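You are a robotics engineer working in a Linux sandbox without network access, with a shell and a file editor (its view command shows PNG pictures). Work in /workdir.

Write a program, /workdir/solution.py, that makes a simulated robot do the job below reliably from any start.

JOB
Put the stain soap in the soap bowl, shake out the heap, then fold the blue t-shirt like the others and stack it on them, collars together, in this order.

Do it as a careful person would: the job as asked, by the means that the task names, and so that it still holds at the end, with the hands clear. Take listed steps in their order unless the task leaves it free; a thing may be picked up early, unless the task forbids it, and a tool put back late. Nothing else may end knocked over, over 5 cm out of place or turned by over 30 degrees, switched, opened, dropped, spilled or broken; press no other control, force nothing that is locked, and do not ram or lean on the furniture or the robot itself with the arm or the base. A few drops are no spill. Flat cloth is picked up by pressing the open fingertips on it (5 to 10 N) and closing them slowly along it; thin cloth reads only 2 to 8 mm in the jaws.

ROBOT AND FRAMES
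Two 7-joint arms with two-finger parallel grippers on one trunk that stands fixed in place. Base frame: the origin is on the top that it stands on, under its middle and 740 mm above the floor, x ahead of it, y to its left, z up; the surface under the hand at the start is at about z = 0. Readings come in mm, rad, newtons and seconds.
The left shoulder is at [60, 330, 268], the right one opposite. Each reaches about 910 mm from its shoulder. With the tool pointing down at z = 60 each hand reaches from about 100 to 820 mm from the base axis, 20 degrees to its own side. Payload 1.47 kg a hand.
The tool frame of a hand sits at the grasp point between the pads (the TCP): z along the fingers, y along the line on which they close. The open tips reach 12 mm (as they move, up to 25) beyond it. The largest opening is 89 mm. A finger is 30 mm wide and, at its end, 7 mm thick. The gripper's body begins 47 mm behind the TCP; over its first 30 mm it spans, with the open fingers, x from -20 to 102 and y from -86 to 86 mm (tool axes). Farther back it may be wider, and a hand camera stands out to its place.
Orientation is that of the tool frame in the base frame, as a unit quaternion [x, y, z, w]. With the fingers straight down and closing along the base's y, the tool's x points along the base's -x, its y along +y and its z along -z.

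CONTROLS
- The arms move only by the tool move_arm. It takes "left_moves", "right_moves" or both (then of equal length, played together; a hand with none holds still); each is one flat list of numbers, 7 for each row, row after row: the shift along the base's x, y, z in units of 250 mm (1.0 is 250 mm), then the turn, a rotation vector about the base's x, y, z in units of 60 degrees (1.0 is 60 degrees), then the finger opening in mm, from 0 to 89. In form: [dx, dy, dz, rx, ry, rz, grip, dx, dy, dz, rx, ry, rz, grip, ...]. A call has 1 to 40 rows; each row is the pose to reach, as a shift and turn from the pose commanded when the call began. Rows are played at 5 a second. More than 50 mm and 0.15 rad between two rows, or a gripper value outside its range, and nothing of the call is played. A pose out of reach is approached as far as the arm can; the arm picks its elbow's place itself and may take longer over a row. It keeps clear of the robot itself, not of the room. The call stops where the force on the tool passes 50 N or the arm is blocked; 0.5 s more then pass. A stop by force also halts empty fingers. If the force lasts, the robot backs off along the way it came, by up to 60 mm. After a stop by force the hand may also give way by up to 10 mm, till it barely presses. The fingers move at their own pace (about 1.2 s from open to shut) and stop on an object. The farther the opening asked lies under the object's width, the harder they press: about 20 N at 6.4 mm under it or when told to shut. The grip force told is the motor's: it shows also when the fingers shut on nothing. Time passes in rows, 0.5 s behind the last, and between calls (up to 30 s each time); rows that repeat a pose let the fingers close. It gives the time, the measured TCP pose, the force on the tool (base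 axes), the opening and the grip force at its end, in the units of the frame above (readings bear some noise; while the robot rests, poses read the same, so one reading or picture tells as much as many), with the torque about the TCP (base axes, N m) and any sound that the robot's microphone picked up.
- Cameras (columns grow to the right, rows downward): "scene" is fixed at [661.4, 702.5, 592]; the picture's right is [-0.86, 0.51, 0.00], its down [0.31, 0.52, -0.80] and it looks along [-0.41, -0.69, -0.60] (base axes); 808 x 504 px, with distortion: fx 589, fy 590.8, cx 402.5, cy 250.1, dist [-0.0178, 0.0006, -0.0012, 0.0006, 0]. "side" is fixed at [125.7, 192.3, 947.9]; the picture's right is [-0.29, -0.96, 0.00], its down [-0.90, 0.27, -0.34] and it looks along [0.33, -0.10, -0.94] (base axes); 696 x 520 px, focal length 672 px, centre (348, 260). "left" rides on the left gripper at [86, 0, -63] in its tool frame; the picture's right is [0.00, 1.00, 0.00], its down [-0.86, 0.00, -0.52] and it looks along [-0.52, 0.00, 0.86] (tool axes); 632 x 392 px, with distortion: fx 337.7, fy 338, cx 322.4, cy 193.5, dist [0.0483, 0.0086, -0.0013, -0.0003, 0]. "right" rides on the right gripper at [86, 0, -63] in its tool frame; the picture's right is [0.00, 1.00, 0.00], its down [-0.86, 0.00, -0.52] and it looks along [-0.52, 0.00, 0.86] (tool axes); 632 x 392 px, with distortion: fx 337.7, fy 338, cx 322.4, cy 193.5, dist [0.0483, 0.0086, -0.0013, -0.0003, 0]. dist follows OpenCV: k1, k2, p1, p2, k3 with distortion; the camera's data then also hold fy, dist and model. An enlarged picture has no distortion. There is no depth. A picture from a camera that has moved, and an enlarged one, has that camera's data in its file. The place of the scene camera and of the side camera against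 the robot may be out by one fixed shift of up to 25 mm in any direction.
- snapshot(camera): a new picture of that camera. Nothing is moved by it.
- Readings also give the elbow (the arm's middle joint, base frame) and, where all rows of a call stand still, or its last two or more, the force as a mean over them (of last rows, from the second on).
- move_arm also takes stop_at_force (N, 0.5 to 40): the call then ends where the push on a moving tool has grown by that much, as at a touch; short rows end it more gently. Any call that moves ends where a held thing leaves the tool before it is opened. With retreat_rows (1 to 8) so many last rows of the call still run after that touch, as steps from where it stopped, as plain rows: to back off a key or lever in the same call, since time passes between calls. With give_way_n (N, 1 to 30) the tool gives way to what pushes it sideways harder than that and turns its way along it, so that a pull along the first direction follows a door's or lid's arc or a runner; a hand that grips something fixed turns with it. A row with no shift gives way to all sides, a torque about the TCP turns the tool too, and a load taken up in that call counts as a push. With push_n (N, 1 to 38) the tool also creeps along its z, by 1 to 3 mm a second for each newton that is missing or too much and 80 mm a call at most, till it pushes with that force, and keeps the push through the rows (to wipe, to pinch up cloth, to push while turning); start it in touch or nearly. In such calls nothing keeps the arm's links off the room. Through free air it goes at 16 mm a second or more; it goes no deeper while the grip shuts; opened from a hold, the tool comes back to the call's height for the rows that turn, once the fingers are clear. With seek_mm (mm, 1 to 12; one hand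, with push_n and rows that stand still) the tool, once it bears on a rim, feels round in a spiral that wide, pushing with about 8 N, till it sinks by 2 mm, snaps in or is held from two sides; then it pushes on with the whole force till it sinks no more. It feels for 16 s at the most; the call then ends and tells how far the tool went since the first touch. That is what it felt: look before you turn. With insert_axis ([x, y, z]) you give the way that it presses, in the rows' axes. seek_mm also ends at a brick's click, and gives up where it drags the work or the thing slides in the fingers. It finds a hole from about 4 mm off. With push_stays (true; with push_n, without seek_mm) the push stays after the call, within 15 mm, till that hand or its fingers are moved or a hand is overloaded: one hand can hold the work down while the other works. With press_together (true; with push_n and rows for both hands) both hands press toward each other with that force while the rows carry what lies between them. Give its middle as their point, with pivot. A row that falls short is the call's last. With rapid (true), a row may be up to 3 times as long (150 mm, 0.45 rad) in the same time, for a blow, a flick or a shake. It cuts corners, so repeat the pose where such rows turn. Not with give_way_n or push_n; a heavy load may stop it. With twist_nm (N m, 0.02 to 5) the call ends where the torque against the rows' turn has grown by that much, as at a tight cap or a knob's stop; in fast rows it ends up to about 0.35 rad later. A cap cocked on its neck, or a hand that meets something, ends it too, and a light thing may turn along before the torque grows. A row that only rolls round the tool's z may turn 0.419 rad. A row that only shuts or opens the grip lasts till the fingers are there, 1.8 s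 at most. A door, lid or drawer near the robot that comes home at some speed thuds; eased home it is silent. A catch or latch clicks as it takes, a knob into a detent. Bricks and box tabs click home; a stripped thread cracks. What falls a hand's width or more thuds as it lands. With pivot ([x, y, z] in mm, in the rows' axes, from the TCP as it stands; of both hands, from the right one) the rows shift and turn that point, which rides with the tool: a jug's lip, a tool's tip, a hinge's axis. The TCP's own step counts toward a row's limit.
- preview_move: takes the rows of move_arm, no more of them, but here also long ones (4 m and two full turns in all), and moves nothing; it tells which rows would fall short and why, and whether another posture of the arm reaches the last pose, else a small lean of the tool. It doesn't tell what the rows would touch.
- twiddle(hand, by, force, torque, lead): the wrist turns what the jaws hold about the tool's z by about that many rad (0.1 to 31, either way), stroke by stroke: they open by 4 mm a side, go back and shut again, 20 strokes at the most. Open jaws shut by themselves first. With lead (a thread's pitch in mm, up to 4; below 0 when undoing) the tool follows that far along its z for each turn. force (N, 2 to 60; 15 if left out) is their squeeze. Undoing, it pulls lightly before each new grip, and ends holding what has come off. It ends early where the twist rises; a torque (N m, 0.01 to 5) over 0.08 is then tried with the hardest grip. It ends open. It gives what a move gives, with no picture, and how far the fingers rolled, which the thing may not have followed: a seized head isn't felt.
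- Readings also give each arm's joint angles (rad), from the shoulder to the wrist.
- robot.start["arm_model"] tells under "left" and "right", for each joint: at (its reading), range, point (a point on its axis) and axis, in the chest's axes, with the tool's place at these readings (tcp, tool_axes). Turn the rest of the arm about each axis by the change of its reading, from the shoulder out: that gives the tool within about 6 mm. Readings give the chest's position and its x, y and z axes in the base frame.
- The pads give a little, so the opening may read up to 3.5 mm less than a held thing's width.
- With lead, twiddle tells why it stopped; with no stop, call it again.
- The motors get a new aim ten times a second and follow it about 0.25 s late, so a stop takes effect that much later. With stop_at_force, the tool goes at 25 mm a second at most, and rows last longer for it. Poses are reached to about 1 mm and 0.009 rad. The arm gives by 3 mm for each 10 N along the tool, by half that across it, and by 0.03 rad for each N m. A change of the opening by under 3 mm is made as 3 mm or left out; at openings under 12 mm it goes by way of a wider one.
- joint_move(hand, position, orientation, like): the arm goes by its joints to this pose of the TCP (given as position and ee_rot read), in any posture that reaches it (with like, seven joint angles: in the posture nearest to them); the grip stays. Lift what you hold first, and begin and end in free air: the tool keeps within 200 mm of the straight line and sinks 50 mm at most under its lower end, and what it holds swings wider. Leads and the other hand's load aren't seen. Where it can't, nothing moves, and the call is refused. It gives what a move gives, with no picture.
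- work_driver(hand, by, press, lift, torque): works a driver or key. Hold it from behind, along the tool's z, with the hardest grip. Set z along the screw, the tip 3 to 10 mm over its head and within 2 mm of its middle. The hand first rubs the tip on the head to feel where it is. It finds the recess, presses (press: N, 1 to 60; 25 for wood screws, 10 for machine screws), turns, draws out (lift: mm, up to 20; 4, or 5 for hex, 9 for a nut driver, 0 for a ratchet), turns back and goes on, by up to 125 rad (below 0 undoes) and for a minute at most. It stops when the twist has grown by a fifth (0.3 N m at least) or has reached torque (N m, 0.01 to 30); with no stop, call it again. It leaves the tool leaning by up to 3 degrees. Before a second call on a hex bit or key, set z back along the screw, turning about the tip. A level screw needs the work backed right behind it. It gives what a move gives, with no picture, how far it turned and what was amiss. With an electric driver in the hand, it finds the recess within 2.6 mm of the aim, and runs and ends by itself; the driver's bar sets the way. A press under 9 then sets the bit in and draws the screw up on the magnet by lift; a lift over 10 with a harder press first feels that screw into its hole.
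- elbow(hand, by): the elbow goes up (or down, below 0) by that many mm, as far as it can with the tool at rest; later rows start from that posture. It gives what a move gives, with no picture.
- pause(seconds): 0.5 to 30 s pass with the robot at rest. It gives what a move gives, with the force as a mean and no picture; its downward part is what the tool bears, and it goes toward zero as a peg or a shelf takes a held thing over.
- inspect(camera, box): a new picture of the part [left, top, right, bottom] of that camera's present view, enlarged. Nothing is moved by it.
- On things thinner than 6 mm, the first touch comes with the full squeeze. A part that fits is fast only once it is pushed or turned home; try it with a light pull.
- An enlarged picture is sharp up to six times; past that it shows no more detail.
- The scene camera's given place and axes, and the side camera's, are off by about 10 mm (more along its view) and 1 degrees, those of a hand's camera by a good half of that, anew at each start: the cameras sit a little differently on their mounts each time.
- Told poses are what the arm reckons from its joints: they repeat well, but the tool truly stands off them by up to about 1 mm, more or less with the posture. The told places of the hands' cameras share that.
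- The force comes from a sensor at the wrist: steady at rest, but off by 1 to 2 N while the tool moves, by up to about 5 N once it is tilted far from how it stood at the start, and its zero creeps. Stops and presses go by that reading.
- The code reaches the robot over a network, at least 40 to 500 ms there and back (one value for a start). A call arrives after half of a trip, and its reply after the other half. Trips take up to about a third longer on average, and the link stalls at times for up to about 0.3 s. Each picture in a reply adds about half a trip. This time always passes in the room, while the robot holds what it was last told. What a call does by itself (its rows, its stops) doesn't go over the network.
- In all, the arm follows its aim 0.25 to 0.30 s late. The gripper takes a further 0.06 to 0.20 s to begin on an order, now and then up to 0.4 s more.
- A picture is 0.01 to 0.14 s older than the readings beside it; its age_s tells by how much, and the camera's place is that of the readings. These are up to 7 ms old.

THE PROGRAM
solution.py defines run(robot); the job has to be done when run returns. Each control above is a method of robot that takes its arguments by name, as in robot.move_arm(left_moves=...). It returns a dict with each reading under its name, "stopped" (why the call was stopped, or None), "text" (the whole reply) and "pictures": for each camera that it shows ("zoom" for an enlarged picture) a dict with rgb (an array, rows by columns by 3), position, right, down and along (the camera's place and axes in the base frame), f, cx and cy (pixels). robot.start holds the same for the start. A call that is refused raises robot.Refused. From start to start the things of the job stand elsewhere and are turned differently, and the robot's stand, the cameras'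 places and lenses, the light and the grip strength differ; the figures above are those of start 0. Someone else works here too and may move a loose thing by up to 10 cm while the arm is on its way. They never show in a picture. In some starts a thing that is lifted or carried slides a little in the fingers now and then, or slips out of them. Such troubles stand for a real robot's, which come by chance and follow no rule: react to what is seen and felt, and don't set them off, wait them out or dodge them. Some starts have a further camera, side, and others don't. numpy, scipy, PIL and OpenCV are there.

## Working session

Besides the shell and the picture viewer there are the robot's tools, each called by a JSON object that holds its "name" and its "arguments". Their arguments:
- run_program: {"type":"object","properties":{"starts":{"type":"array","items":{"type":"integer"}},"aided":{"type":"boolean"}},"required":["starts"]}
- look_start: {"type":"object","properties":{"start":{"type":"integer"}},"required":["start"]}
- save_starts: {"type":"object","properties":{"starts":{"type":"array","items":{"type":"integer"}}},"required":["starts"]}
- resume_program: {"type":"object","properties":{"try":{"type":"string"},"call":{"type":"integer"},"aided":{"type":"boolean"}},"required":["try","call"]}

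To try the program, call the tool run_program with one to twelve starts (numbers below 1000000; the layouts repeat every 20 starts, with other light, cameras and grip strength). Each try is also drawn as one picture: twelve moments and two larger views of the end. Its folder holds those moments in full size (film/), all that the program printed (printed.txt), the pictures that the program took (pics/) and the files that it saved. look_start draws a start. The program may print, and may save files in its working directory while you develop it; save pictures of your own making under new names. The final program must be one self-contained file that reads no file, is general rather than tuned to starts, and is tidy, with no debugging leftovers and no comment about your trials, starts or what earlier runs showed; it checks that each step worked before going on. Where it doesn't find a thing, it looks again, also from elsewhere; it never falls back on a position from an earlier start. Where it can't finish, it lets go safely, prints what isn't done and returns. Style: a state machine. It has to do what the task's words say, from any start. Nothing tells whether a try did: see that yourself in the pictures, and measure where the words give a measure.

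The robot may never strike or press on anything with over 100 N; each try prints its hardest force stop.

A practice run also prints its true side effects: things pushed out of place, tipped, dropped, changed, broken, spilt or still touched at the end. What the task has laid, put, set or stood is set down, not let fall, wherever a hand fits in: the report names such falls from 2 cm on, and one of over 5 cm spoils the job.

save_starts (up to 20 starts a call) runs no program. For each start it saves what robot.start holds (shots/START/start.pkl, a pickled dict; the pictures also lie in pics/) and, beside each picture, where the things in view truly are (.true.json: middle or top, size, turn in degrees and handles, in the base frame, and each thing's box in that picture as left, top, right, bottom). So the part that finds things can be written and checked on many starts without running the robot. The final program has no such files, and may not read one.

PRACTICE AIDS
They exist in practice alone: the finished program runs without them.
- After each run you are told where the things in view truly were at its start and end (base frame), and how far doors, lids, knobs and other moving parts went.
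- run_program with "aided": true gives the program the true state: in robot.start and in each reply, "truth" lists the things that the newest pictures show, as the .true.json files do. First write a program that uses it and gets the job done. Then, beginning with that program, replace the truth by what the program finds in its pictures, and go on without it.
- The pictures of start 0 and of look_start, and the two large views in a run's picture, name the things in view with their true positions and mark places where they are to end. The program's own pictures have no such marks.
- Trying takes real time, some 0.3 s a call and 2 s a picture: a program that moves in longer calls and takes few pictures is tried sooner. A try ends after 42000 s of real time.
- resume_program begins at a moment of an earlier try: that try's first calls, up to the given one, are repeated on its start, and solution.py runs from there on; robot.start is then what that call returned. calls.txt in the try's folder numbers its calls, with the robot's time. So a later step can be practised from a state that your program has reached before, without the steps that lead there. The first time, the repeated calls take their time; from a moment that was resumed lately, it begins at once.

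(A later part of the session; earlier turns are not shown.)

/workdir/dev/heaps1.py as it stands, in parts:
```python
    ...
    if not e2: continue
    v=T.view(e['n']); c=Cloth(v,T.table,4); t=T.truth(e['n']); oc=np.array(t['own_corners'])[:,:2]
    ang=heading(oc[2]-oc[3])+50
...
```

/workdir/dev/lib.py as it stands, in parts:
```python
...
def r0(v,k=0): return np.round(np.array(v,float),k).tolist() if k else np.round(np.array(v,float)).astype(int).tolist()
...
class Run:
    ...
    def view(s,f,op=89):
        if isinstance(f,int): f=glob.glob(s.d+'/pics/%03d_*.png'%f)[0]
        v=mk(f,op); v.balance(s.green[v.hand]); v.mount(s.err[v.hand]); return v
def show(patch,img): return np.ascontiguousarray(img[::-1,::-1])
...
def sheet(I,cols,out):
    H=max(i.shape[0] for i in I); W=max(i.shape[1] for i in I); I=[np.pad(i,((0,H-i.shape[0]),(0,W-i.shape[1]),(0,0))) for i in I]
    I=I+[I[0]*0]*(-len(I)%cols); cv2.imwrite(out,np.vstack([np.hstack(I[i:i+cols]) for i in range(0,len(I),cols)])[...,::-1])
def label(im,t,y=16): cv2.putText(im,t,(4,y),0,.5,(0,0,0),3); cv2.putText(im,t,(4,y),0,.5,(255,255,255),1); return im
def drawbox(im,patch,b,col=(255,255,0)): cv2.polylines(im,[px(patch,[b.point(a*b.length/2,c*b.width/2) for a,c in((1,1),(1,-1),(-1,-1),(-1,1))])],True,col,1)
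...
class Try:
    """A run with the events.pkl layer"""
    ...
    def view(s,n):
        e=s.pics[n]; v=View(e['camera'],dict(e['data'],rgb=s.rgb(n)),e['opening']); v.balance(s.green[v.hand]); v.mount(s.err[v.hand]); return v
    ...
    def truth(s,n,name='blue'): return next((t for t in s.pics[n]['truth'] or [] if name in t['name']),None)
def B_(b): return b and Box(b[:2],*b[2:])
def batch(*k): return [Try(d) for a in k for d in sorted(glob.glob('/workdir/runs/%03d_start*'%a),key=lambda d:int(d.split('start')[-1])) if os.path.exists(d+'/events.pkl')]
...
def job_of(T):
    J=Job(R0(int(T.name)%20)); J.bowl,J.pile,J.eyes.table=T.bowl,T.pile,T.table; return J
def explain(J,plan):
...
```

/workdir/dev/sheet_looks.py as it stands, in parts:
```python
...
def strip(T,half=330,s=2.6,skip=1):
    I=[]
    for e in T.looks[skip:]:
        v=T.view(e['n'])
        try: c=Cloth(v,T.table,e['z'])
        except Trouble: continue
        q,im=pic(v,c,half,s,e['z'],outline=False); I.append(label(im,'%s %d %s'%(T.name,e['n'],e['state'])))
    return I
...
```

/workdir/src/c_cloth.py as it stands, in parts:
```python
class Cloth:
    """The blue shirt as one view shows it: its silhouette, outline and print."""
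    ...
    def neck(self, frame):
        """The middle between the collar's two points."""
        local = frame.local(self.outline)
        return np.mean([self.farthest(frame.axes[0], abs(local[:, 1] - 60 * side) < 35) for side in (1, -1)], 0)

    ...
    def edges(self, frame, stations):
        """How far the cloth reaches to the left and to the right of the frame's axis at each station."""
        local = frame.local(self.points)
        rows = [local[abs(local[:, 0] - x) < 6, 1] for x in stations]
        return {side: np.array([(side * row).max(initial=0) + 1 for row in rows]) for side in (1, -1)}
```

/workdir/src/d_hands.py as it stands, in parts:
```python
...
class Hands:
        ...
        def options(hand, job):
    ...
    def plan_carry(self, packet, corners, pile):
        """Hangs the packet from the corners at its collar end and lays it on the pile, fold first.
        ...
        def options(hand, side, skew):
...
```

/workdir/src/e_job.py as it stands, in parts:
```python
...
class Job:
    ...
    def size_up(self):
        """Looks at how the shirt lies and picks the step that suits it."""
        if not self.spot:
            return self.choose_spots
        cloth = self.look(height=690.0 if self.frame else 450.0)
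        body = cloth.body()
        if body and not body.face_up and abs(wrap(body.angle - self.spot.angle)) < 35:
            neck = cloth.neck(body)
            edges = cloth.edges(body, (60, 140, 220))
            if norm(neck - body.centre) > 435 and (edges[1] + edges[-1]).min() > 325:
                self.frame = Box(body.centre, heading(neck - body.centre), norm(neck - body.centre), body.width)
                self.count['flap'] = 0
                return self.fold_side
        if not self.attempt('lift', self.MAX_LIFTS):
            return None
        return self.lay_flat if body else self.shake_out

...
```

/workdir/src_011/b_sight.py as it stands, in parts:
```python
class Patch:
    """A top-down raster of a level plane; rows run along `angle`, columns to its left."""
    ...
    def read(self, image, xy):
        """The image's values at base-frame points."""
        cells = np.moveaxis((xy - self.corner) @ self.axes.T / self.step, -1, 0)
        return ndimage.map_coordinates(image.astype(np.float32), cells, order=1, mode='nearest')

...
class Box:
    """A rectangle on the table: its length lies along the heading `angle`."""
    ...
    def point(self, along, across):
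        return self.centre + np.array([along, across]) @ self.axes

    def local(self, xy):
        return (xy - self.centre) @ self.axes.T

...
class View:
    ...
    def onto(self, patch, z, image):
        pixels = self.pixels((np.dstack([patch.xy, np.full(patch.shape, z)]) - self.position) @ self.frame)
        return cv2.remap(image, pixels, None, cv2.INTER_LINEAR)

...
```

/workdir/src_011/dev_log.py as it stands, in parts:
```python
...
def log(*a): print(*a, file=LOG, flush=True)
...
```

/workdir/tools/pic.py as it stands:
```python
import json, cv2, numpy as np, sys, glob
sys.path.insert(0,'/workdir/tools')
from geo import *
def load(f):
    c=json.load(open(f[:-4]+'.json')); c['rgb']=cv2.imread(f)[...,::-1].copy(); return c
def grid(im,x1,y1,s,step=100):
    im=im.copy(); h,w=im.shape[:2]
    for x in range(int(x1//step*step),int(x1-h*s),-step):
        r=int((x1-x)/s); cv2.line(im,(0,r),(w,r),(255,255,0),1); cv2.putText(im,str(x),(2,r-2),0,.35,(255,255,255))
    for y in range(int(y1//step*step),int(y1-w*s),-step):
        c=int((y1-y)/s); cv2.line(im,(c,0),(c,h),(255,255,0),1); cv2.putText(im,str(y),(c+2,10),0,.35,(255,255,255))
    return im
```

View /workdir/view/a.png

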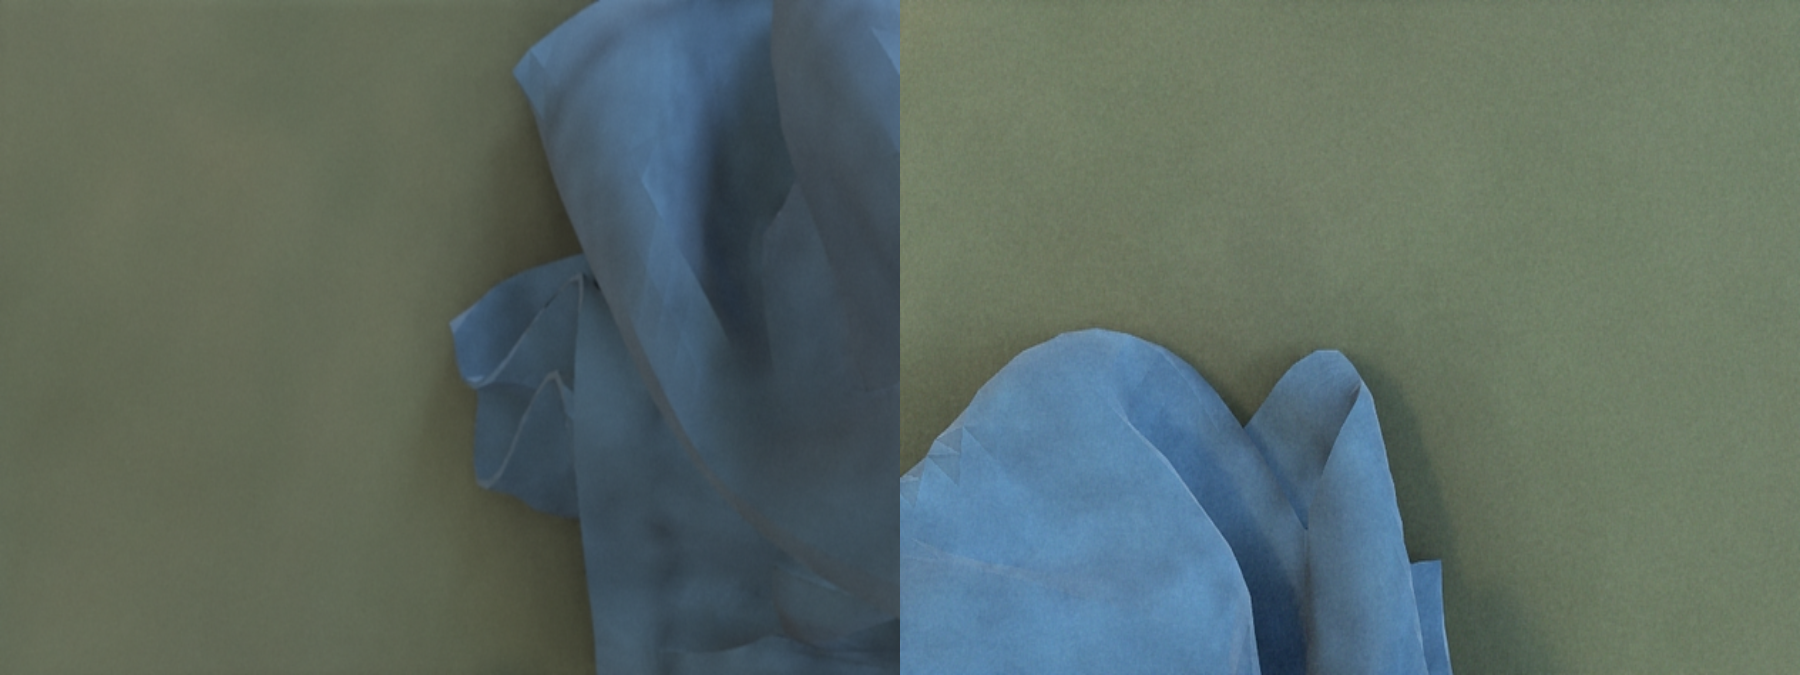

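```bash
cd /workdir; cat > /tmp/ex2.py <<'E'
exec(open('/workdir/dev/lib.py').read())
for T in sorted(batch(9,10),key=lambda T:int(T.name)%20):
    i=int(T.name)%20
    if str(i) not in sys.argv[1:]: continue
    J=job_of(T); P=Box((310,-20),0,236,215) if i not in(2,12) else Box((410,-90),90,236,215)
    ch=J.rig.choose
    def spy(options):
        sk=options['left'][0].way[0]
        for gl,gr in ((60,0),(180,0),(180,60),(180,180)):
            p=ch({h:[o for o in options[h] if o.way[-1]==g] for h,g in (('left',gl),('right',gr))}); print(i,sk,gl,gr,r0(p.cost),[o.way for o in p.options.values()])
            if (sk,gl,gr)==KEY: explain(J,p)
        return p
    KEY=(8,180,180) if i in(2,12) else (0,180,0); J.rig.choose=spy
    p=J.hands.plan_carry(P,{s:P.point(-118,s*74) for s in(1,-1)},T.pile)
E
python /tmp/ex2.py 12 18
```

```text
12 0 60 0 1455 [(0, 90, 3.8, 0, 60), (0, -90, 0.0, 15, 0)]
12 0 180 0 792 [(0, 90, 4.0, 0, 180), (0, -90, 0.0, 0, 0)]
12 0 180 60 139 [(0, 90, 0.0, 0, 180), (0, -90, 4.0, 0, 60)]
12 0 180 180 148 [(0, 90, 4.0, 0, 180), (0, -90, 4.0, 0, 180)]
12 8 60 0 1271 [(8, 90, 8.0, 15, 60), (8, -90, 3.8, 0, 0)]
12 8 180 0 602 [(8, 90, 4.0, 0, 180), (8, -90, 0.0, 0, 0)]
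12 8 180 60 118 [(8, 90, 0.0, 0, 180), (8, -90, 4.0, 15, 60)]
12 8 180 180 129 [(8, 90, 0.0, 0, 180), (8, -90, 4.0, 15, 180)]
left strain [34.2] own 9.4 (8, 90, 0.0, 0, 180)
    0 [484, -180, 140] [0.93, 1.16, -0.01, 0.4, -0.12, 1.75, 0.92] [0.002] [18.0]
    1 [484, -180, 1] [0.92, 1.13, 0.02, 0.85, -0.15, 1.33, 0.97] [0.0] [18.0]
    2 [484, -165, 45] [0.9, 1.0, 0.02, 0.97, -0.15, 1.34, 0.96] [0.0] [18.0]
    3 [484, 16, 226] [0.78, 0.4, -0.02, 1.44, -0.24, 1.54, 0.8] [0.0] [18.0]
    4 [671, 173, 296] [0.43, 0.27, -0.1, 1.55, -0.28, 1.05, 0.52] [0.0] [18.0]
    5 [859, 330, 305] [0.05, 0.61, -0.07, 1.24, 0.07, 0.56, 0.1] [0.0] [18.0]
    6 [859, 330, 260] [0.05, 0.63, -0.07, 1.33, 0.08, 0.44, 0.09] [0.0] [18.1]
    7 [898, 221, 157] [0.15, 0.92, -0.0, 1.34, 0.15, -0.1, 0.13] [0.0] [26.7]
    8 [919, 119, 81] [0.21, 1.36, 0.12, 0.94, 0.11, -0.36, 0.17] [0.0] [34.2]
    9 [925, 74, 84] [0.37, 1.5, -0.09, 0.64, 0.38, -0.21, 0.13] [0.0] [34.2]
    10 [925, 74, 175] [0.38, 1.22, -0.08, 0.9, 0.41, -0.18, 0.09] [0.0] [34.2]
right strain [19.0] own 14.4 (8, -90, 4.0, 15, 180)
    0 [336, -180, 140] [0.44, -0.5, -0.0, 2.72, 0.12, 0.89, -2.78] [0.0] [1.9]
    1 [336, -180, 1] [0.51, -0.05, -0.02, 2.84, 0.3, 0.31, -2.94] [0.0] [5.9]
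    2 [336, -165, 45] [0.5, -0.21, -0.0, 2.81, 0.19, 0.5, -2.81] [0.0] [5.9]
    3 [336, 16, 226] [0.71, -0.3, 0.07, 2.37, 0.36, 0.85, -2.57] [0.0] [5.9]
    4 [527, 153, 285] [0.72, 0.17, 0.09, 1.96, 0.23, 0.27, -2.61] [0.0] [6.8]
    5 [718, 289, 285] [0.77, 1.04, 0.0, 0.96, 0.11, -0.12, -2.64] [0.0] [12.7]
    6 [718, 289, 240] [0.76, 1.11, 0.03, 0.97, 0.1, -0.2, -2.65] [0.0] [12.7]
    7 [752, 195, 152] [0.63, 1.13, 0.04, 1.21, 0.03, -0.45, -2.69] [0.0] [12.7]
    8 [773, 98, 81] [0.54, 1.13, 0.0, 1.38, 0.0, -0.54, -2.74] [0.0] [19.0]
    9 [779, 54, 84] [0.43, 1.07, 0.04, 1.48, -0.13, -0.58, -2.69] [0.0] [19.0]
    10 [779, 54, 175] [0.42, 0.85, 0.05, 1.58, -0.16, -0.46, -2.67] [0.0] [19.0]
gap [(11, 13, 16), (23, 15, 16), (22, 15, 16), (18, 13, 16), (63, 14, 16), (49, 15, 21), (49, 15, 21), (1, 15, 21), (5, 15, 21), (2, 15, 21), (0, 15, 21)]
12 16 60 0 1174 [(16, 90, 11.8, 0, 60), (16, -90, 3.8, 0, 0)]
12 16 180 0 541 [(16, 90, 4.0, 0, 180), (16, -90, 4.0, 0, 0)]
12 16 180 60 122 [(16, 90, 0.0, 0, 180), (16, -90, 4.0, 15, 60)]
12 16 180 180 140 [(16, 90, 4.0, 0, 180), (16, -90, 4.0, 0, 180)]
12 24 60 0 1210 [(24, 90, 0.0, 15, 60), (24, -90, 3.8, 0, 0)]
12 24 180 0 554 [(24, 90, 4.0, 0, 180), (24, -90, 4.0, 0, 0)]
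12 24 180 60 126 [(24, 90, 0.0, 0, 180), (24, -90, 4.0, 15, 60)]
12 24 180 180 145 [(24, 90, 4.0, 0, 180), (24, -90, 4.0, 0, 180)]
18 0 60 0 449 [(0, -90, 3.8, 0, 60), (0, 90, 11.8, 0, 0)]
18 0 180 0 259 [(0, -90, 3.8, 0, 180), (0, 90, 11.8, 0, 0)]
left strain [209.7] own 10.5 (0, -90, 3.8, 0, 180)
    0 [220, 54, 140] [1.24, -0.28, 0.0, 2.52, -0.31, 1.1, 2.96] [0.0] [5.6]
    1 [220, 54, 4] [1.21, 0.07, -0.01, 2.63, -0.48, 0.67, 3.05] [0.101] [209.7]
    2 [235, 54, 45] [1.2, -0.04, -0.02, 2.6, -0.42, 0.79, 3.05] [0.0] [209.7]
    3 [416, 54, 226] [0.95, -0.28, -0.17, 2.35, -0.39, 0.85, 2.58] [0.0] [209.7]
    4 [466, -33, 284] [0.96, 0.01, -0.18, 1.88, -0.14, 1.02, 2.66] [0.0] [209.7]
    5 [515, -120, 282] [0.93, 0.34, -0.18, 1.47, 0.07, 1.08, 2.8] [0.0] [209.7]
    6 [515, -120, 237] [0.93, 0.35, -0.18, 1.58, 0.08, 0.95, 2.79] [0.0] [209.7]
    7 [429, -166, 151] [1.07, 0.35, -0.15, 1.83, 0.08, 0.7, 2.94] [0.0] [209.7]
    8 [342, -212, 68] [1.22, 0.46, -0.13, 1.93, 0.12, 0.49, 3.05] [0.018] [209.7]
    9 [303, -234, 71] [1.44, 0.48, -0.28, 1.91, 0.21, 0.51, 3.05] [0.042] [209.7]
    10 [303, -234, 175] [1.58, 0.34, -0.46, 1.82, 0.19, 0.76, 3.05] [0.056] [209.7]
right strain [9.6] own 11.8 (0, 90, 11.8, 0, 0)
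    0 [220, -94, 140] [0.86, -0.8, -0.01, 2.94, 0.23, 0.81, 2.29] [0.0] [0.0]
    1 [220, -94, 3] [1.32, -0.19, -0.26, 3.02, 0.86, 0.11, 1.77] [0.0] [9.6]
    2 [235, -94, 45] [0.99, -0.4, -0.12, 3.03, 0.38, 0.33, 2.1] [0.0] [9.6]
    3 [416, -94, 226] [0.62, -0.37, 0.06, 2.44, -0.27, 0.81, 2.41] [0.0] [9.6]
    4 [501, -172, 284] [0.5, -0.29, -0.12, 2.21, -0.1, 0.92, 1.75] [0.0] [9.6]
    5 [585, -250, 282] [0.37, -0.03, -0.26, 1.93, 0.1, 1.0, 1.15] [0.0] [9.6]
    6 [585, -250, 237] [0.37, -0.01, -0.26, 2.03, 0.12, 0.88, 1.13] [0.0] [9.6]
    7 [499, -296, 151] [0.32, -0.2, -0.28, 2.49, 0.1, 0.61, 1.03] [0.0] [9.6]
    8 [412, -343, 68] [0.24, -0.29, -0.35, 2.85, 0.15, 0.35, 0.84] [0.0] [9.6]
    9 [373, -364, 71] [0.11, -0.45, -0.35, 2.96, 0.05, 0.41, 0.81] [0.0] [9.6]
    10 [373, -364, 175] [0.06, -0.74, -0.28, 2.8, -0.04, 0.85, 0.94] [0.0] [9.6]
gap [(55, 16, 16), (55, 16, 16), (55, 16, 16), (48, 16, 16), (71, 18, 18), (88, 18, 18), (88, 18, 18), (90, 18, 18), (91, 18, 18), (91, 18, 18), (91, 18, 18)]
18 0 180 60 263 [(0, -90, 3.8, 0, 180), (0, 90, 11.8, 0, 60)]
18 0 180 180 266 [(0, -90, 3.8, 0, 180), (0, 90, 11.8, 0, 180)]
18 8 60 0 459 [(8, -90, 3.8, 0, 60), (8, 90, 11.8, 0, 0)]
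18 8 180 0 266 [(8, -90, 3.8, 0, 180), (8, 90, 11.8, 0, 0)]
18 8 180 60 270 [(8, -90, 3.8, 0, 180), (8, 90, 11.8, 0, 60)]
18 8 180 180 272 [(8, -90, 3.8, 0, 180), (8, 90, 11.8, 0, 180)]
18 16 60 0 469 [(16, -90, 3.8, 0, 60), (16, 90, 11.8, 0, 0)]
18 16 180 0 273 [(16, -90, 3.8, 0, 180), (16, 90, 11.8, 0, 0)]
18 16 180 60 277 [(16, -90, 3.8, 0, 180), (16, 90, 11.8, 0, 60)]
18 16 180 180 279 [(16, -90, 3.8, 0, 180), (16, 90, 11.8, 0, 180)]
18 24 60 0 480 [(24, -90, 3.8, 0, 60), (24, 90, 11.8, 0, 0)]
18 24 180 0 279 [(24, -90, 3.8, 0, 180), (24, 90, 11.8, 0, 0)]
18 24 180 60 283 [(24, -90, 3.8, 0, 180), (24, 90, 11.8, 0, 60)]
18 24 180 180 286 [(24, -90, 3.8, 0, 180), (24, 90, 11.8, 0, 180)]
```

```bash
cd /workdir; python - <<'E'
exec(open('/workdir/dev/lib.py').read())
for a in ('64','75'):
    T=Try('runs/011_start'+a); last=None
    print(a,[ (e['box'],e['rough']) for e in T.E if e['kind']=='spot'], T.bowl)
    for n,e in T.pics.items():
        t=T.truth(n,'soap bowl') or T.truth(n,'bowl')
        if t:
            p=r0((t.get('top') or t.get('centre'))[:2])
            if p!=last: print(' ',n,e['state'],e['tag'],p); last=p
E
sed -n '/STATE shake_out n 64/,/STATE lay_flat/p' runs/011_start64/log.txt | grep -v 'joint_move\|snapshot' | cut -c1-210
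```

```text
64 [([190.0, 30.0, 10.0, 0.0, 0.0], [280.0, 70.0, -10.0, 0.0, 0.0])] [211.78517151 319.40316772]
  1 survey  [211, 319]
  39 check_soap  [212, 318]
  103 size_up  [321, 295]
  125 size_up  [280, 299]
75 [([230.0, 20.0, -20.0, 0.0, 0.0], [270.0, 100.0, -20.0, 0.0, 0.0])] [160.94747925 184.03790283]
  1 survey  [159, 183]
  106 size_up  [153, 184]
  191 stack  [149, 191]
STATE shake_out n 64 t 127.0 real 1153 12:14:02
take cost 5.7 {'left': ([311, 276, 0], 85, 0, '->', [330, 297, 14], ''), 'right': ([514, 30, 0], -30, 0, '->', [249, -161, 14], '')}
  66 move_arm t 131.6 real 4 1  L [326, 389, 404] 44.8 [-0.1, 0.4, 0.3] R [326, -390, 404] 44.8 [-0.1, -0.5, 0.2]   | q [-0.2, -0.8, 0.0, 2.2, 0.0, 1.5, -0.1] [-0.2, -0.8, -0.0, 2.2, 0.0, 1.5, -0.0]
  69 move_arm t 138.6 real 11 4  L [312, 276, 43] 44.8 [-0.5, 0.5, 0.3] R [515, 30, 44] 44.8 [0.1, -0.6, 0.2]   | q [0.2, -0.3, -0.0, 3.0, -0.0, 0.5, 1.7] [0.7, 0.6, 0.0, 1.8, -0.0, 0.8, 1.2]
  70 move_arm t 142.4 real 134 8 {'push_n': 7} L [312, 275, 25] 4.8 [-1.9, 0.6, 7.4] R [516, 30, 26] 3.3 [-0.4, -1.1, 6.1]   | q [0.2, -0.2, -0.0, 3.0, -0.0, 0.4, 1.7] [0.7, 0.6, 0.0, 1.8, -0.0, 0.7, 1.2]
  71 move_arm t 144.9 real 89 10 {'rapid': True} L [539, 221, 622] 4.4 [-0.5, 0.5, -0.1] R [476, -164, 624] 3.3 [-0.2, -0.2, -0.6]   | q [0.4, -0.5, -0.1, 1.8, -0.2, 0.8, 1.0] [0.5, -0.3, 0.0, 1.4, -0.4, 1.4, 1
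  72 move_arm t 147.3 real 78 1 {'stop_at_force': 2.5} L [547, 266, 621] 4.8 [-0.9, -1.7, 0.0] R [468, -208, 624] 3.3 [-0.3, 1.6, 0.2]   | q [0.4, -0.5, -0.2, 1.9, -0.2, 0.7, 0.9] [0.5, -0.4, 0.0, 1.5, -0.4, 1.
  73 move_arm t 149.4 real 77 7 {'rapid': True} L [546, 261, 625] 4.4 [-1.7, -0.8, 1.8] R [468, -200, 631] 3.3 [-1.5, -0.3, 1.4]   | q [0.4, -0.5, -0.2, 1.8, -0.2, 0.7, 0.9] [0.5, -0.3, 0.0, 1.5, -0.4, 1.4, 1.8
  74 move_arm t 154.1 real 159 17 {'rapid': True} L [330, 297, 38] 4.4 [-0.1, -0.4, 0.2] R [250, -160, 38] 3.0 [-0.2, -0.2, 0.4]   | q [0.4, -0.2, -0.3, 2.9, -0.2, 0.4, 0.9] [0.8, -0.3, -0.0, 3.0, -0.0, 0.4, 2.
  78 move_arm t 157.2 real 72 7  L [329, 298, 148] 29.6 [0.1, 1.0, 0.6] R [250, -160, 147] 30.0 [-0.1, -0.3, 0.0]   | q [0.4, -0.6, -0.3, 2.8, -0.2, 0.9, 0.9] [0.8, -0.7, -0.0, 2.9, -0.0, 1.0, 2.1]
STATE size_up n 78 t 157.2 real 1818 12:25:07
  81 move_arm t 164.7 real 6 1  L [326, 389, 404] 88.8 [-0.2, 0.5, 0.1]   | q [-0.2, -0.8, -0.0, 2.2, 0.0, 1.5, -0.0]
  85 move_arm t 171.0 real 4 1  R [326, -389, 404] 88.8 [-0.4, -0.8, 0.4]   | q [-0.2, -0.8, -0.0, 2.2, 0.0, 1.5, -0.0]
STATE shake_out n 87 t 173.9 real 1868 12:25:56
take cost 9.9 {'left': ([288, 300, 4], -90, 20, '->', [330, 297, 14], ''), 'right': ([226, -152, 0], 65, 0, '->', [249, -161, 14], '')}
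  89 move_arm t 178.7 real 6 1  L [326, 389, 404] 44.8 [-0.2, 0.4, 0.2] R [326, -389, 404] 44.8 [-0.3, -0.4, 0.3]   | q [-0.2, -0.8, -0.0, 2.2, 0.0, 1.5, -0.1] [-0.2, -0.8, 0.0, 2.2, 0.0, 1.5, -0.1]
  92 move_arm t 184.9 real 6 4  L [289, 308, 48] 45.9 [-1.1, -0.5, 6.5] R [226, -152, 43] 44.8 [-0.3, -0.5, 0.4]   | q [-0.1, -0.4, -0.1, 3.0, 0.6, 0.6, -2.2] [0.8, -0.4, 0.0, 3.0, 0.0, 0.5, -0.3]
  93 move_arm t 187.9 real 66 8 {'push_n': 7} L [288, 308, 47] 9.2 [-3.0, 1.5, 6.5] R [227, -152, 25] 2.2 [-1.3, -0.8, 6.7]   | q [-0.1, -0.4, -0.1, 3.0, 0.6, 0.6, -2.2] [0.8, -0.3, 0.0, 3.0, 0.0, 0.4, -0.3]
  94 move_arm t 189.3 real 43 10 {'rapid': True} L [335, 293, 272] 0.0 [-0.2, 1.0, 0.1] R [271, -156, 272] 2.2 [-0.7, 0.0, -0.3] stopped in row 5 (left hand): the held thing left the tool; the commanded pose is
let_go
  95 move_arm t 190.5 real 37 3  R [274, -157, 134] 2.2 [-0.4, -0.5, 0.1]   | q [0.7, -0.6, -0.1, 2.8, -0.0, 0.9, -0.4]
  96 move_arm t 195.2 real 147 3 {'stop_at_force': 4} R [274, -156, 31] 2.2 [-1.0, -0.9, 3.1]   | q [0.7, -0.2, -0.1, 2.9, -0.0, 0.4, -0.4]
  97 move_arm t 196.4 real 37 1  R [274, -156, 31] 18.1 [-0.2, -1.1, 2.4]   | q [0.7, -0.2, -0.1, 2.9, -0.0, 0.4, -0.4]
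  98 move_arm t 197.5 real 34 3  R [274, -156, 150] 18.5 [0.0, -0.7, 0.7]   | q [0.7, -0.6, -0.0, 2.8, -0.0, 0.9, -0.4]
STATE size_up n 100 t 202.1 real 2295 12:33:03
  101 move_arm t 204.1 real 6 1  L [326, 389, 404] 88.8 [-0.4, 0.6, 0.1]   | q [-0.2, -0.8, 0.0, 2.2, 0.0, 1.5, -0.1]
  105 move_arm t 211.3 real 5 1  R [326, -389, 404] 88.8 [-0.6, -0.7, 0.6]   | q [-0.2, -0.8, -0.0, 2.2, 0.0, 1.5, -0.0]
STATE shake_out n 107 t 213.4 real 2332 12:33:40
take cost 7.9 {'left': ([193, 162, 3], -55, 15, '->', [330, 297, 14], ''), 'right': ([559, -133, 0], 140, 0, '->', [249, -161, 14], '')}
  109 move_arm t 217.9 real 5 1  L [326, 388, 404] 45.1 [-0.6, 0.7, 0.1] R [326, -389, 404] 44.4 [-0.4, -0.4, 0.3]   | q [-0.2, -0.8, -0.0, 2.2, 0.0, 1.5, -0.0] [-0.2, -0.8, -0.0, 2.2, 0.0, 1.5, -0.0]
  112 move_arm t 224.4 real 8 4  L [197, 157, 46] 45.1 [-0.5, 0.9, 0.3] R [560, -132, 43] 44.8 [0.2, -0.5, 0.6]   | q [0.9, -0.3, 0.0, 2.9, -0.0, 0.8, -0.0] [0.3, 0.5, 0.0, 2.0, -0.0, 0.7, -2.0]
  113 move_arm t 228.1 real 92 8 {'push_n': 7} L [194, 160, 28] 3.7 [-0.4, 2.5, 10.5] R [561, -133, 27] 3.7 [-0.5, -1.8, 6.5]   | q [0.9, -0.2, 0.1, 2.9, -0.0, 0.7, -0.0] [0.3, 0.5, 0.0, 2.0, -0.0, 0.7, -2.0]
  114 move_arm t 231.7 real 118 11 {'rapid': True} L [540, 229, 621] 3.7 [-0.8, 0.7, -0.1] R [475, -168, 623] 3.7 [-0.4, -0.6, 0.1]   | q [1.0, -0.6, -0.5, 1.8, -0.7, 0.9, -1.4] [0.2, -0.3, 0.3, 1.5, -0.3, 1.4,
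  115 move_arm t 234.6 real 110 1 {'stop_at_force': 2.5} L [546, 268, 620] 3.7 [-0.7, 0.5, -0.3] R [468, -207, 624] 3.7 [-0.5, -0.5, 0.1]   | q [1.0, -0.6, -0.6, 1.8, -0.7, 0.9, -1.5] [0.2, -0.4, 0.2, 1.5, -0.3
  116 move_arm t 237.5 real 122 7 {'rapid': True} L [548, 259, 623] 3.7 [-0.6, 0.7, -0.2] R [471, -201, 629] 3.7 [-0.3, -0.3, 0.0]   | q [1.1, -0.6, -0.6, 1.8, -0.7, 0.9, -1.5] [0.2, -0.3, 0.2, 1.5, -0.3, 1.4, 
  117 move_arm t 242.1 real 256 17 {'rapid': True} L [351, 293, 59] 3.7 [13.6, -3.0, 42.0] R [249, -162, 38] 3.3 [-0.3, -0.8, 0.6]   | q [2.3, 0.5, -2.0, 2.9, 0.8, 0.6, -2.5] [0.5, -0.3, 0.3, 3.0, 0.2, 0.4, -0.
let_go
  118 move_arm t 243.8 real 63 1  L [349, 294, 56] 23.7 [15.0, -1.0, 35.3]   | q [2.3, 0.5, -2.0, 2.9, 0.8, 0.6, -2.5]
  119 move_arm t 245.0 real 37 1  R [250, -162, 38] 19.2 [-0.3, -0.6, 0.4]   | q [0.5, -0.3, 0.3, 3.0, 0.2, 0.4, -0.8]
  120 move_arm t 246.2 real 36 3  L [331, 297, 157] 19.6 [-0.7, 0.7, 0.4] R [249, -161, 158] 19.2 [-0.1, -0.8, 0.0] stopped in row 3 (left hand): the held thing left the tool; the commanded pose is now the meas
STATE size_up n 122 t 251.9 real 3223 12:48:31
  123 move_arm t 254.3 real 5 1  L [326, 390, 404] 88.8 [-0.5, 0.8, 0.0]   | q [-0.2, -0.8, -0.0, 2.2, 0.0, 1.5, -0.0]
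  127 move_arm t 261.6 real 6 1  R [326, -389, 404] 88.8 [-0.4, -0.4, 0.4]   | q [-0.2, -0.8, -0.0, 2.2, 0.0, 1.5, -0.1]
STATE lay_flat n 129 t 264.2 real 3258 12:49:06
```

```bash
cd /workdir; cat > dev/strips.py <<'E'
exec(open('/workdir/dev/lib.py').read())
I=[]
for a in sys.argv[1:]:
    T=Try(a); L=[e for e in T.looks if e['state']=='fold_side']
    if len(L)<2: continue
    print(T.name,[l.strip()[:110] for l in open(T.d+'/log.txt') if l.startswith('variant')])
    f=B_(L[-1]['frame']); st=np.array([25,60,120,200,280,340,400,430.])
    e0=[e for e in T.looks if e['n']<L[0]['n']][-1]
    for e in [e0]+L[:3]:
        v=T.view(e['n']); c=Cloth(v,T.table,e['z']); E=c.edges(f,st); t=T.truth(e['n'])
        print('   L',r0(E[1]),'R',r0(E[-1]),'own',r0(f.local(np.array(t['own_corners'])[:,:2])),'neck',r0(f.local(c.neck(f))))
        q=Patch(f.point(240,0),(275,275 if e is e0 else 275),2.1,f.angle); im=show(q,v.onto(q,6,v.rgb)); drawbox(im,q,Box(f.point(245,0),f.angle,490,208)); I.append(label(im,'%s %d'%(T.name,e['n'])))
    I+=[I[0]*0]*(-len(I)%4)
sheet(I,8,'/workdir/view/a.png')
E
python dev/strips.py runs/011_start{63,76,78,75,67,69,72,60}
```

```text
63 ["variant {'follow': 0} ({}, {}) {} 70 50"]
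   L [175, 175, 175, 176, 176, 255, 225, 191] R [179, 176, 177, 177, 219, 255, 238, 187] own [[6, -172], [7, 167], [363, 251], [378, -259]] neck [492, 0]
   L [94, 97, 104, 109, 113, 114, 114, 113] R [163, 161, 162, 166, 216, 255, 216, 170] own [[-1, -157], [16, 7], [354, -27], [368, -256]] neck [486, 9]
   L [90, 93, 98, 102, 104, 106, 105, 104] R [91, 96, 104, 108, 108, 108, 109, 107] own [[2, -47], [16, 3], [350, -35], [365, 43]] neck [481, -1]
76 ["variant {} ({'follow': 0}, {'follow': 0}) {'slant': 0, 'bite': 32, 'loss': 14} 110 50"]
   L [173, 175, 175, 175, 177, 209, 188, 172] R [179, 179, 178, 179, 183, 242, 229, 189] own [[-1, -179], [13, 157], [328, 192], [392, -241]] neck [491, 0]
   L [123, 120, 119, 120, 117, 114, 110, 110] R [168, 168, 166, 167, 170, 239, 222, 182] own [[6, -167], [9, 65], [318, 62], [391, -240]] neck [491, 12]
   L [106, 104, 107, 109, 108, 105, 102, 101] R [107, 108, 111, 116, 116, 115, 115, 113] own [[11, -46], [3, 49], [314, 53], [372, 7]] neck [488, 4]
78 ["variant {'bite': 32} ({}, {}) {'slant': 0, 'trail': 40, 'loss': 20} 150 50"]
   L [172, 172, 172, 172, 174, 204, 224, 190] R [178, 172, 171, 174, 178, 216, 234, 199] own [[11, -176], [7, 165], [401, 171], [394, -200]] neck [493, 0]
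   L [85, 92, 101, 109, 114, 115, 111, 111] R [169, 164, 162, 162, 166, 202, 218, 188] own [[9, -167], [20, 24], [388, -1], [396, -186]] neck [490, 18]
   L [92, 97, 102, 105, 107, 107, 102, 104] R [101, 104, 108, 109, 106, 104, 104, 103] own [[11, -31], [17, 26], [385, -3], [388, 3]] neck [487, 7]
75 ["variant {} ({'bite': 30, 'loss': 10}, {'bite': 30, 'loss': 25}) {'slant': 0, 'bite': 32, 'loss': 14} 110 50"]
   L [179, 179, 179, 180, 205, 215, 211, 198] R [176, 176, 176, 177, 221, 237, 223, 195] own [[-1, -165], [-1, 166], [366, 158], [347, -209]] neck [491, 0]
   L [95, 100, 108, 113, 113, 112, 110, 107] R [168, 167, 167, 167, 212, 234, 215, 182] own [[-1, -161], [2, 14], [391, 60], [346, -210]] neck [490, 13]
   L [98, 102, 107, 110, 111, 109, 108, 105] R [111, 114, 115, 116, 115, 115, 115, 114] own [[-1, -56], [-1, 18], [385, 81], [343, -1]] neck [489, 8]
67 ["variant {'bite': 32} ({'trail': 40}, {'trail': 40}) {'bite': 32, 'loss': 10} 70 65"]
   L [174, 175, 176, 176, 180, 207, 224, 195] R [174, 173, 174, 176, 222, 251, 243, 190] own [[7, -177], [1, 165], [396, 175], [384, -259]] neck [489, 0]
   L [111, 116, 118, 119, 120, 121, 122, 122] R [162, 159, 158, 160, 204, 238, 227, 178] own [[7, -162], [3, 51], [395, 28], [379, -245]] neck [490, 19]
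   L [98, 103, 107, 110, 113, 113, 115, 115] R [109, 109, 111, 111, 109, 108, 109, 108] own [[8, -44], [2, 37], [394, 24], [371, 27]] neck [485, 7]
69 ["variant {'slant': 90} ({'bite': 30, 'loss': 10}, {'bite': 30, 'loss': 25}) {'slant': 0, 'loss': 20} 110 65"]
   L [170, 171, 172, 174, 229, 267, 211, 159] R [172, 172, 175, 179, 205, 208, 199, 150] own [[35, -160], [10, 156], [350, 255], [328, -168]] neck [471, 0]
   L [76, 83, 93, 103, 108, 113, 113, 113] R [188, 187, 182, 179, 203, 203, 192, 138] own [[47, -178], [11, 9], [342, -33], [328, -167]] neck [464, 10]
   L [109, 113, 114, 112, 106, 109, 109, 108] R [70, 79, 90, 93, 93, 92, 92, 92] own [[49, 12], [15, 49], [340, -31], [343, -36]] neck [462, 4]
72 ["variant {'bite': 32} ({'bite': 30, 'loss': 10}, {'bite': 30, 'loss': 25}) {'bite': 32, 'loss': 10} 70 65"]
   L [165, 165, 163, 160, 152, 185, 186, 161] R [165, 167, 172, 179, 179, 207, 227, 201] own [[21, -139], [9, 162], [353, 138], [415, -177]] neck [493, 4]
   L [100, 103, 111, 112, 113, 115, 119, 118] R [162, 165, 169, 175, 177, 205, 224, 194] own [[18, -136], [12, 30], [350, 88], [414, -176]] neck [490, 6]
   L [93, 97, 105, 105, 108, 111, 114, 113] R [110, 110, 114, 114, 113, 113, 114, 113] own [[8, -71], [11, 24], [349, 85], [415, -22]] neck [489, 3]
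60 ["variant {'follow': 0} ({'slant': 90, 'loss': 3}, {'slant': 90, 'loss': 20}) {'slant': 0, 'loss': 20} 70 65"]
   L [165, 166, 170, 172, 173, 194, 204, 202] R [171, 169, 171, 174, 185, 206, 223, 190] own [[11, -162], [34, 143], [395, 142], [398, -172]] neck [491, 0]
   L [42, 64, 81, 88, 91, 90, 88, 84] R [170, 169, 171, 169, 180, 201, 216, 176] own [[6, -167], [14, 6], [376, -20], [393, -166]] neck [484, 10]
   L [68, 89, 101, 102, 102, 102, 101, 96] R [36, 47, 65, 69, 67, 64, 61, 61] own [[-3, -22], [12, 34], [359, 0], [386, 30]] neck [473, 21]
```

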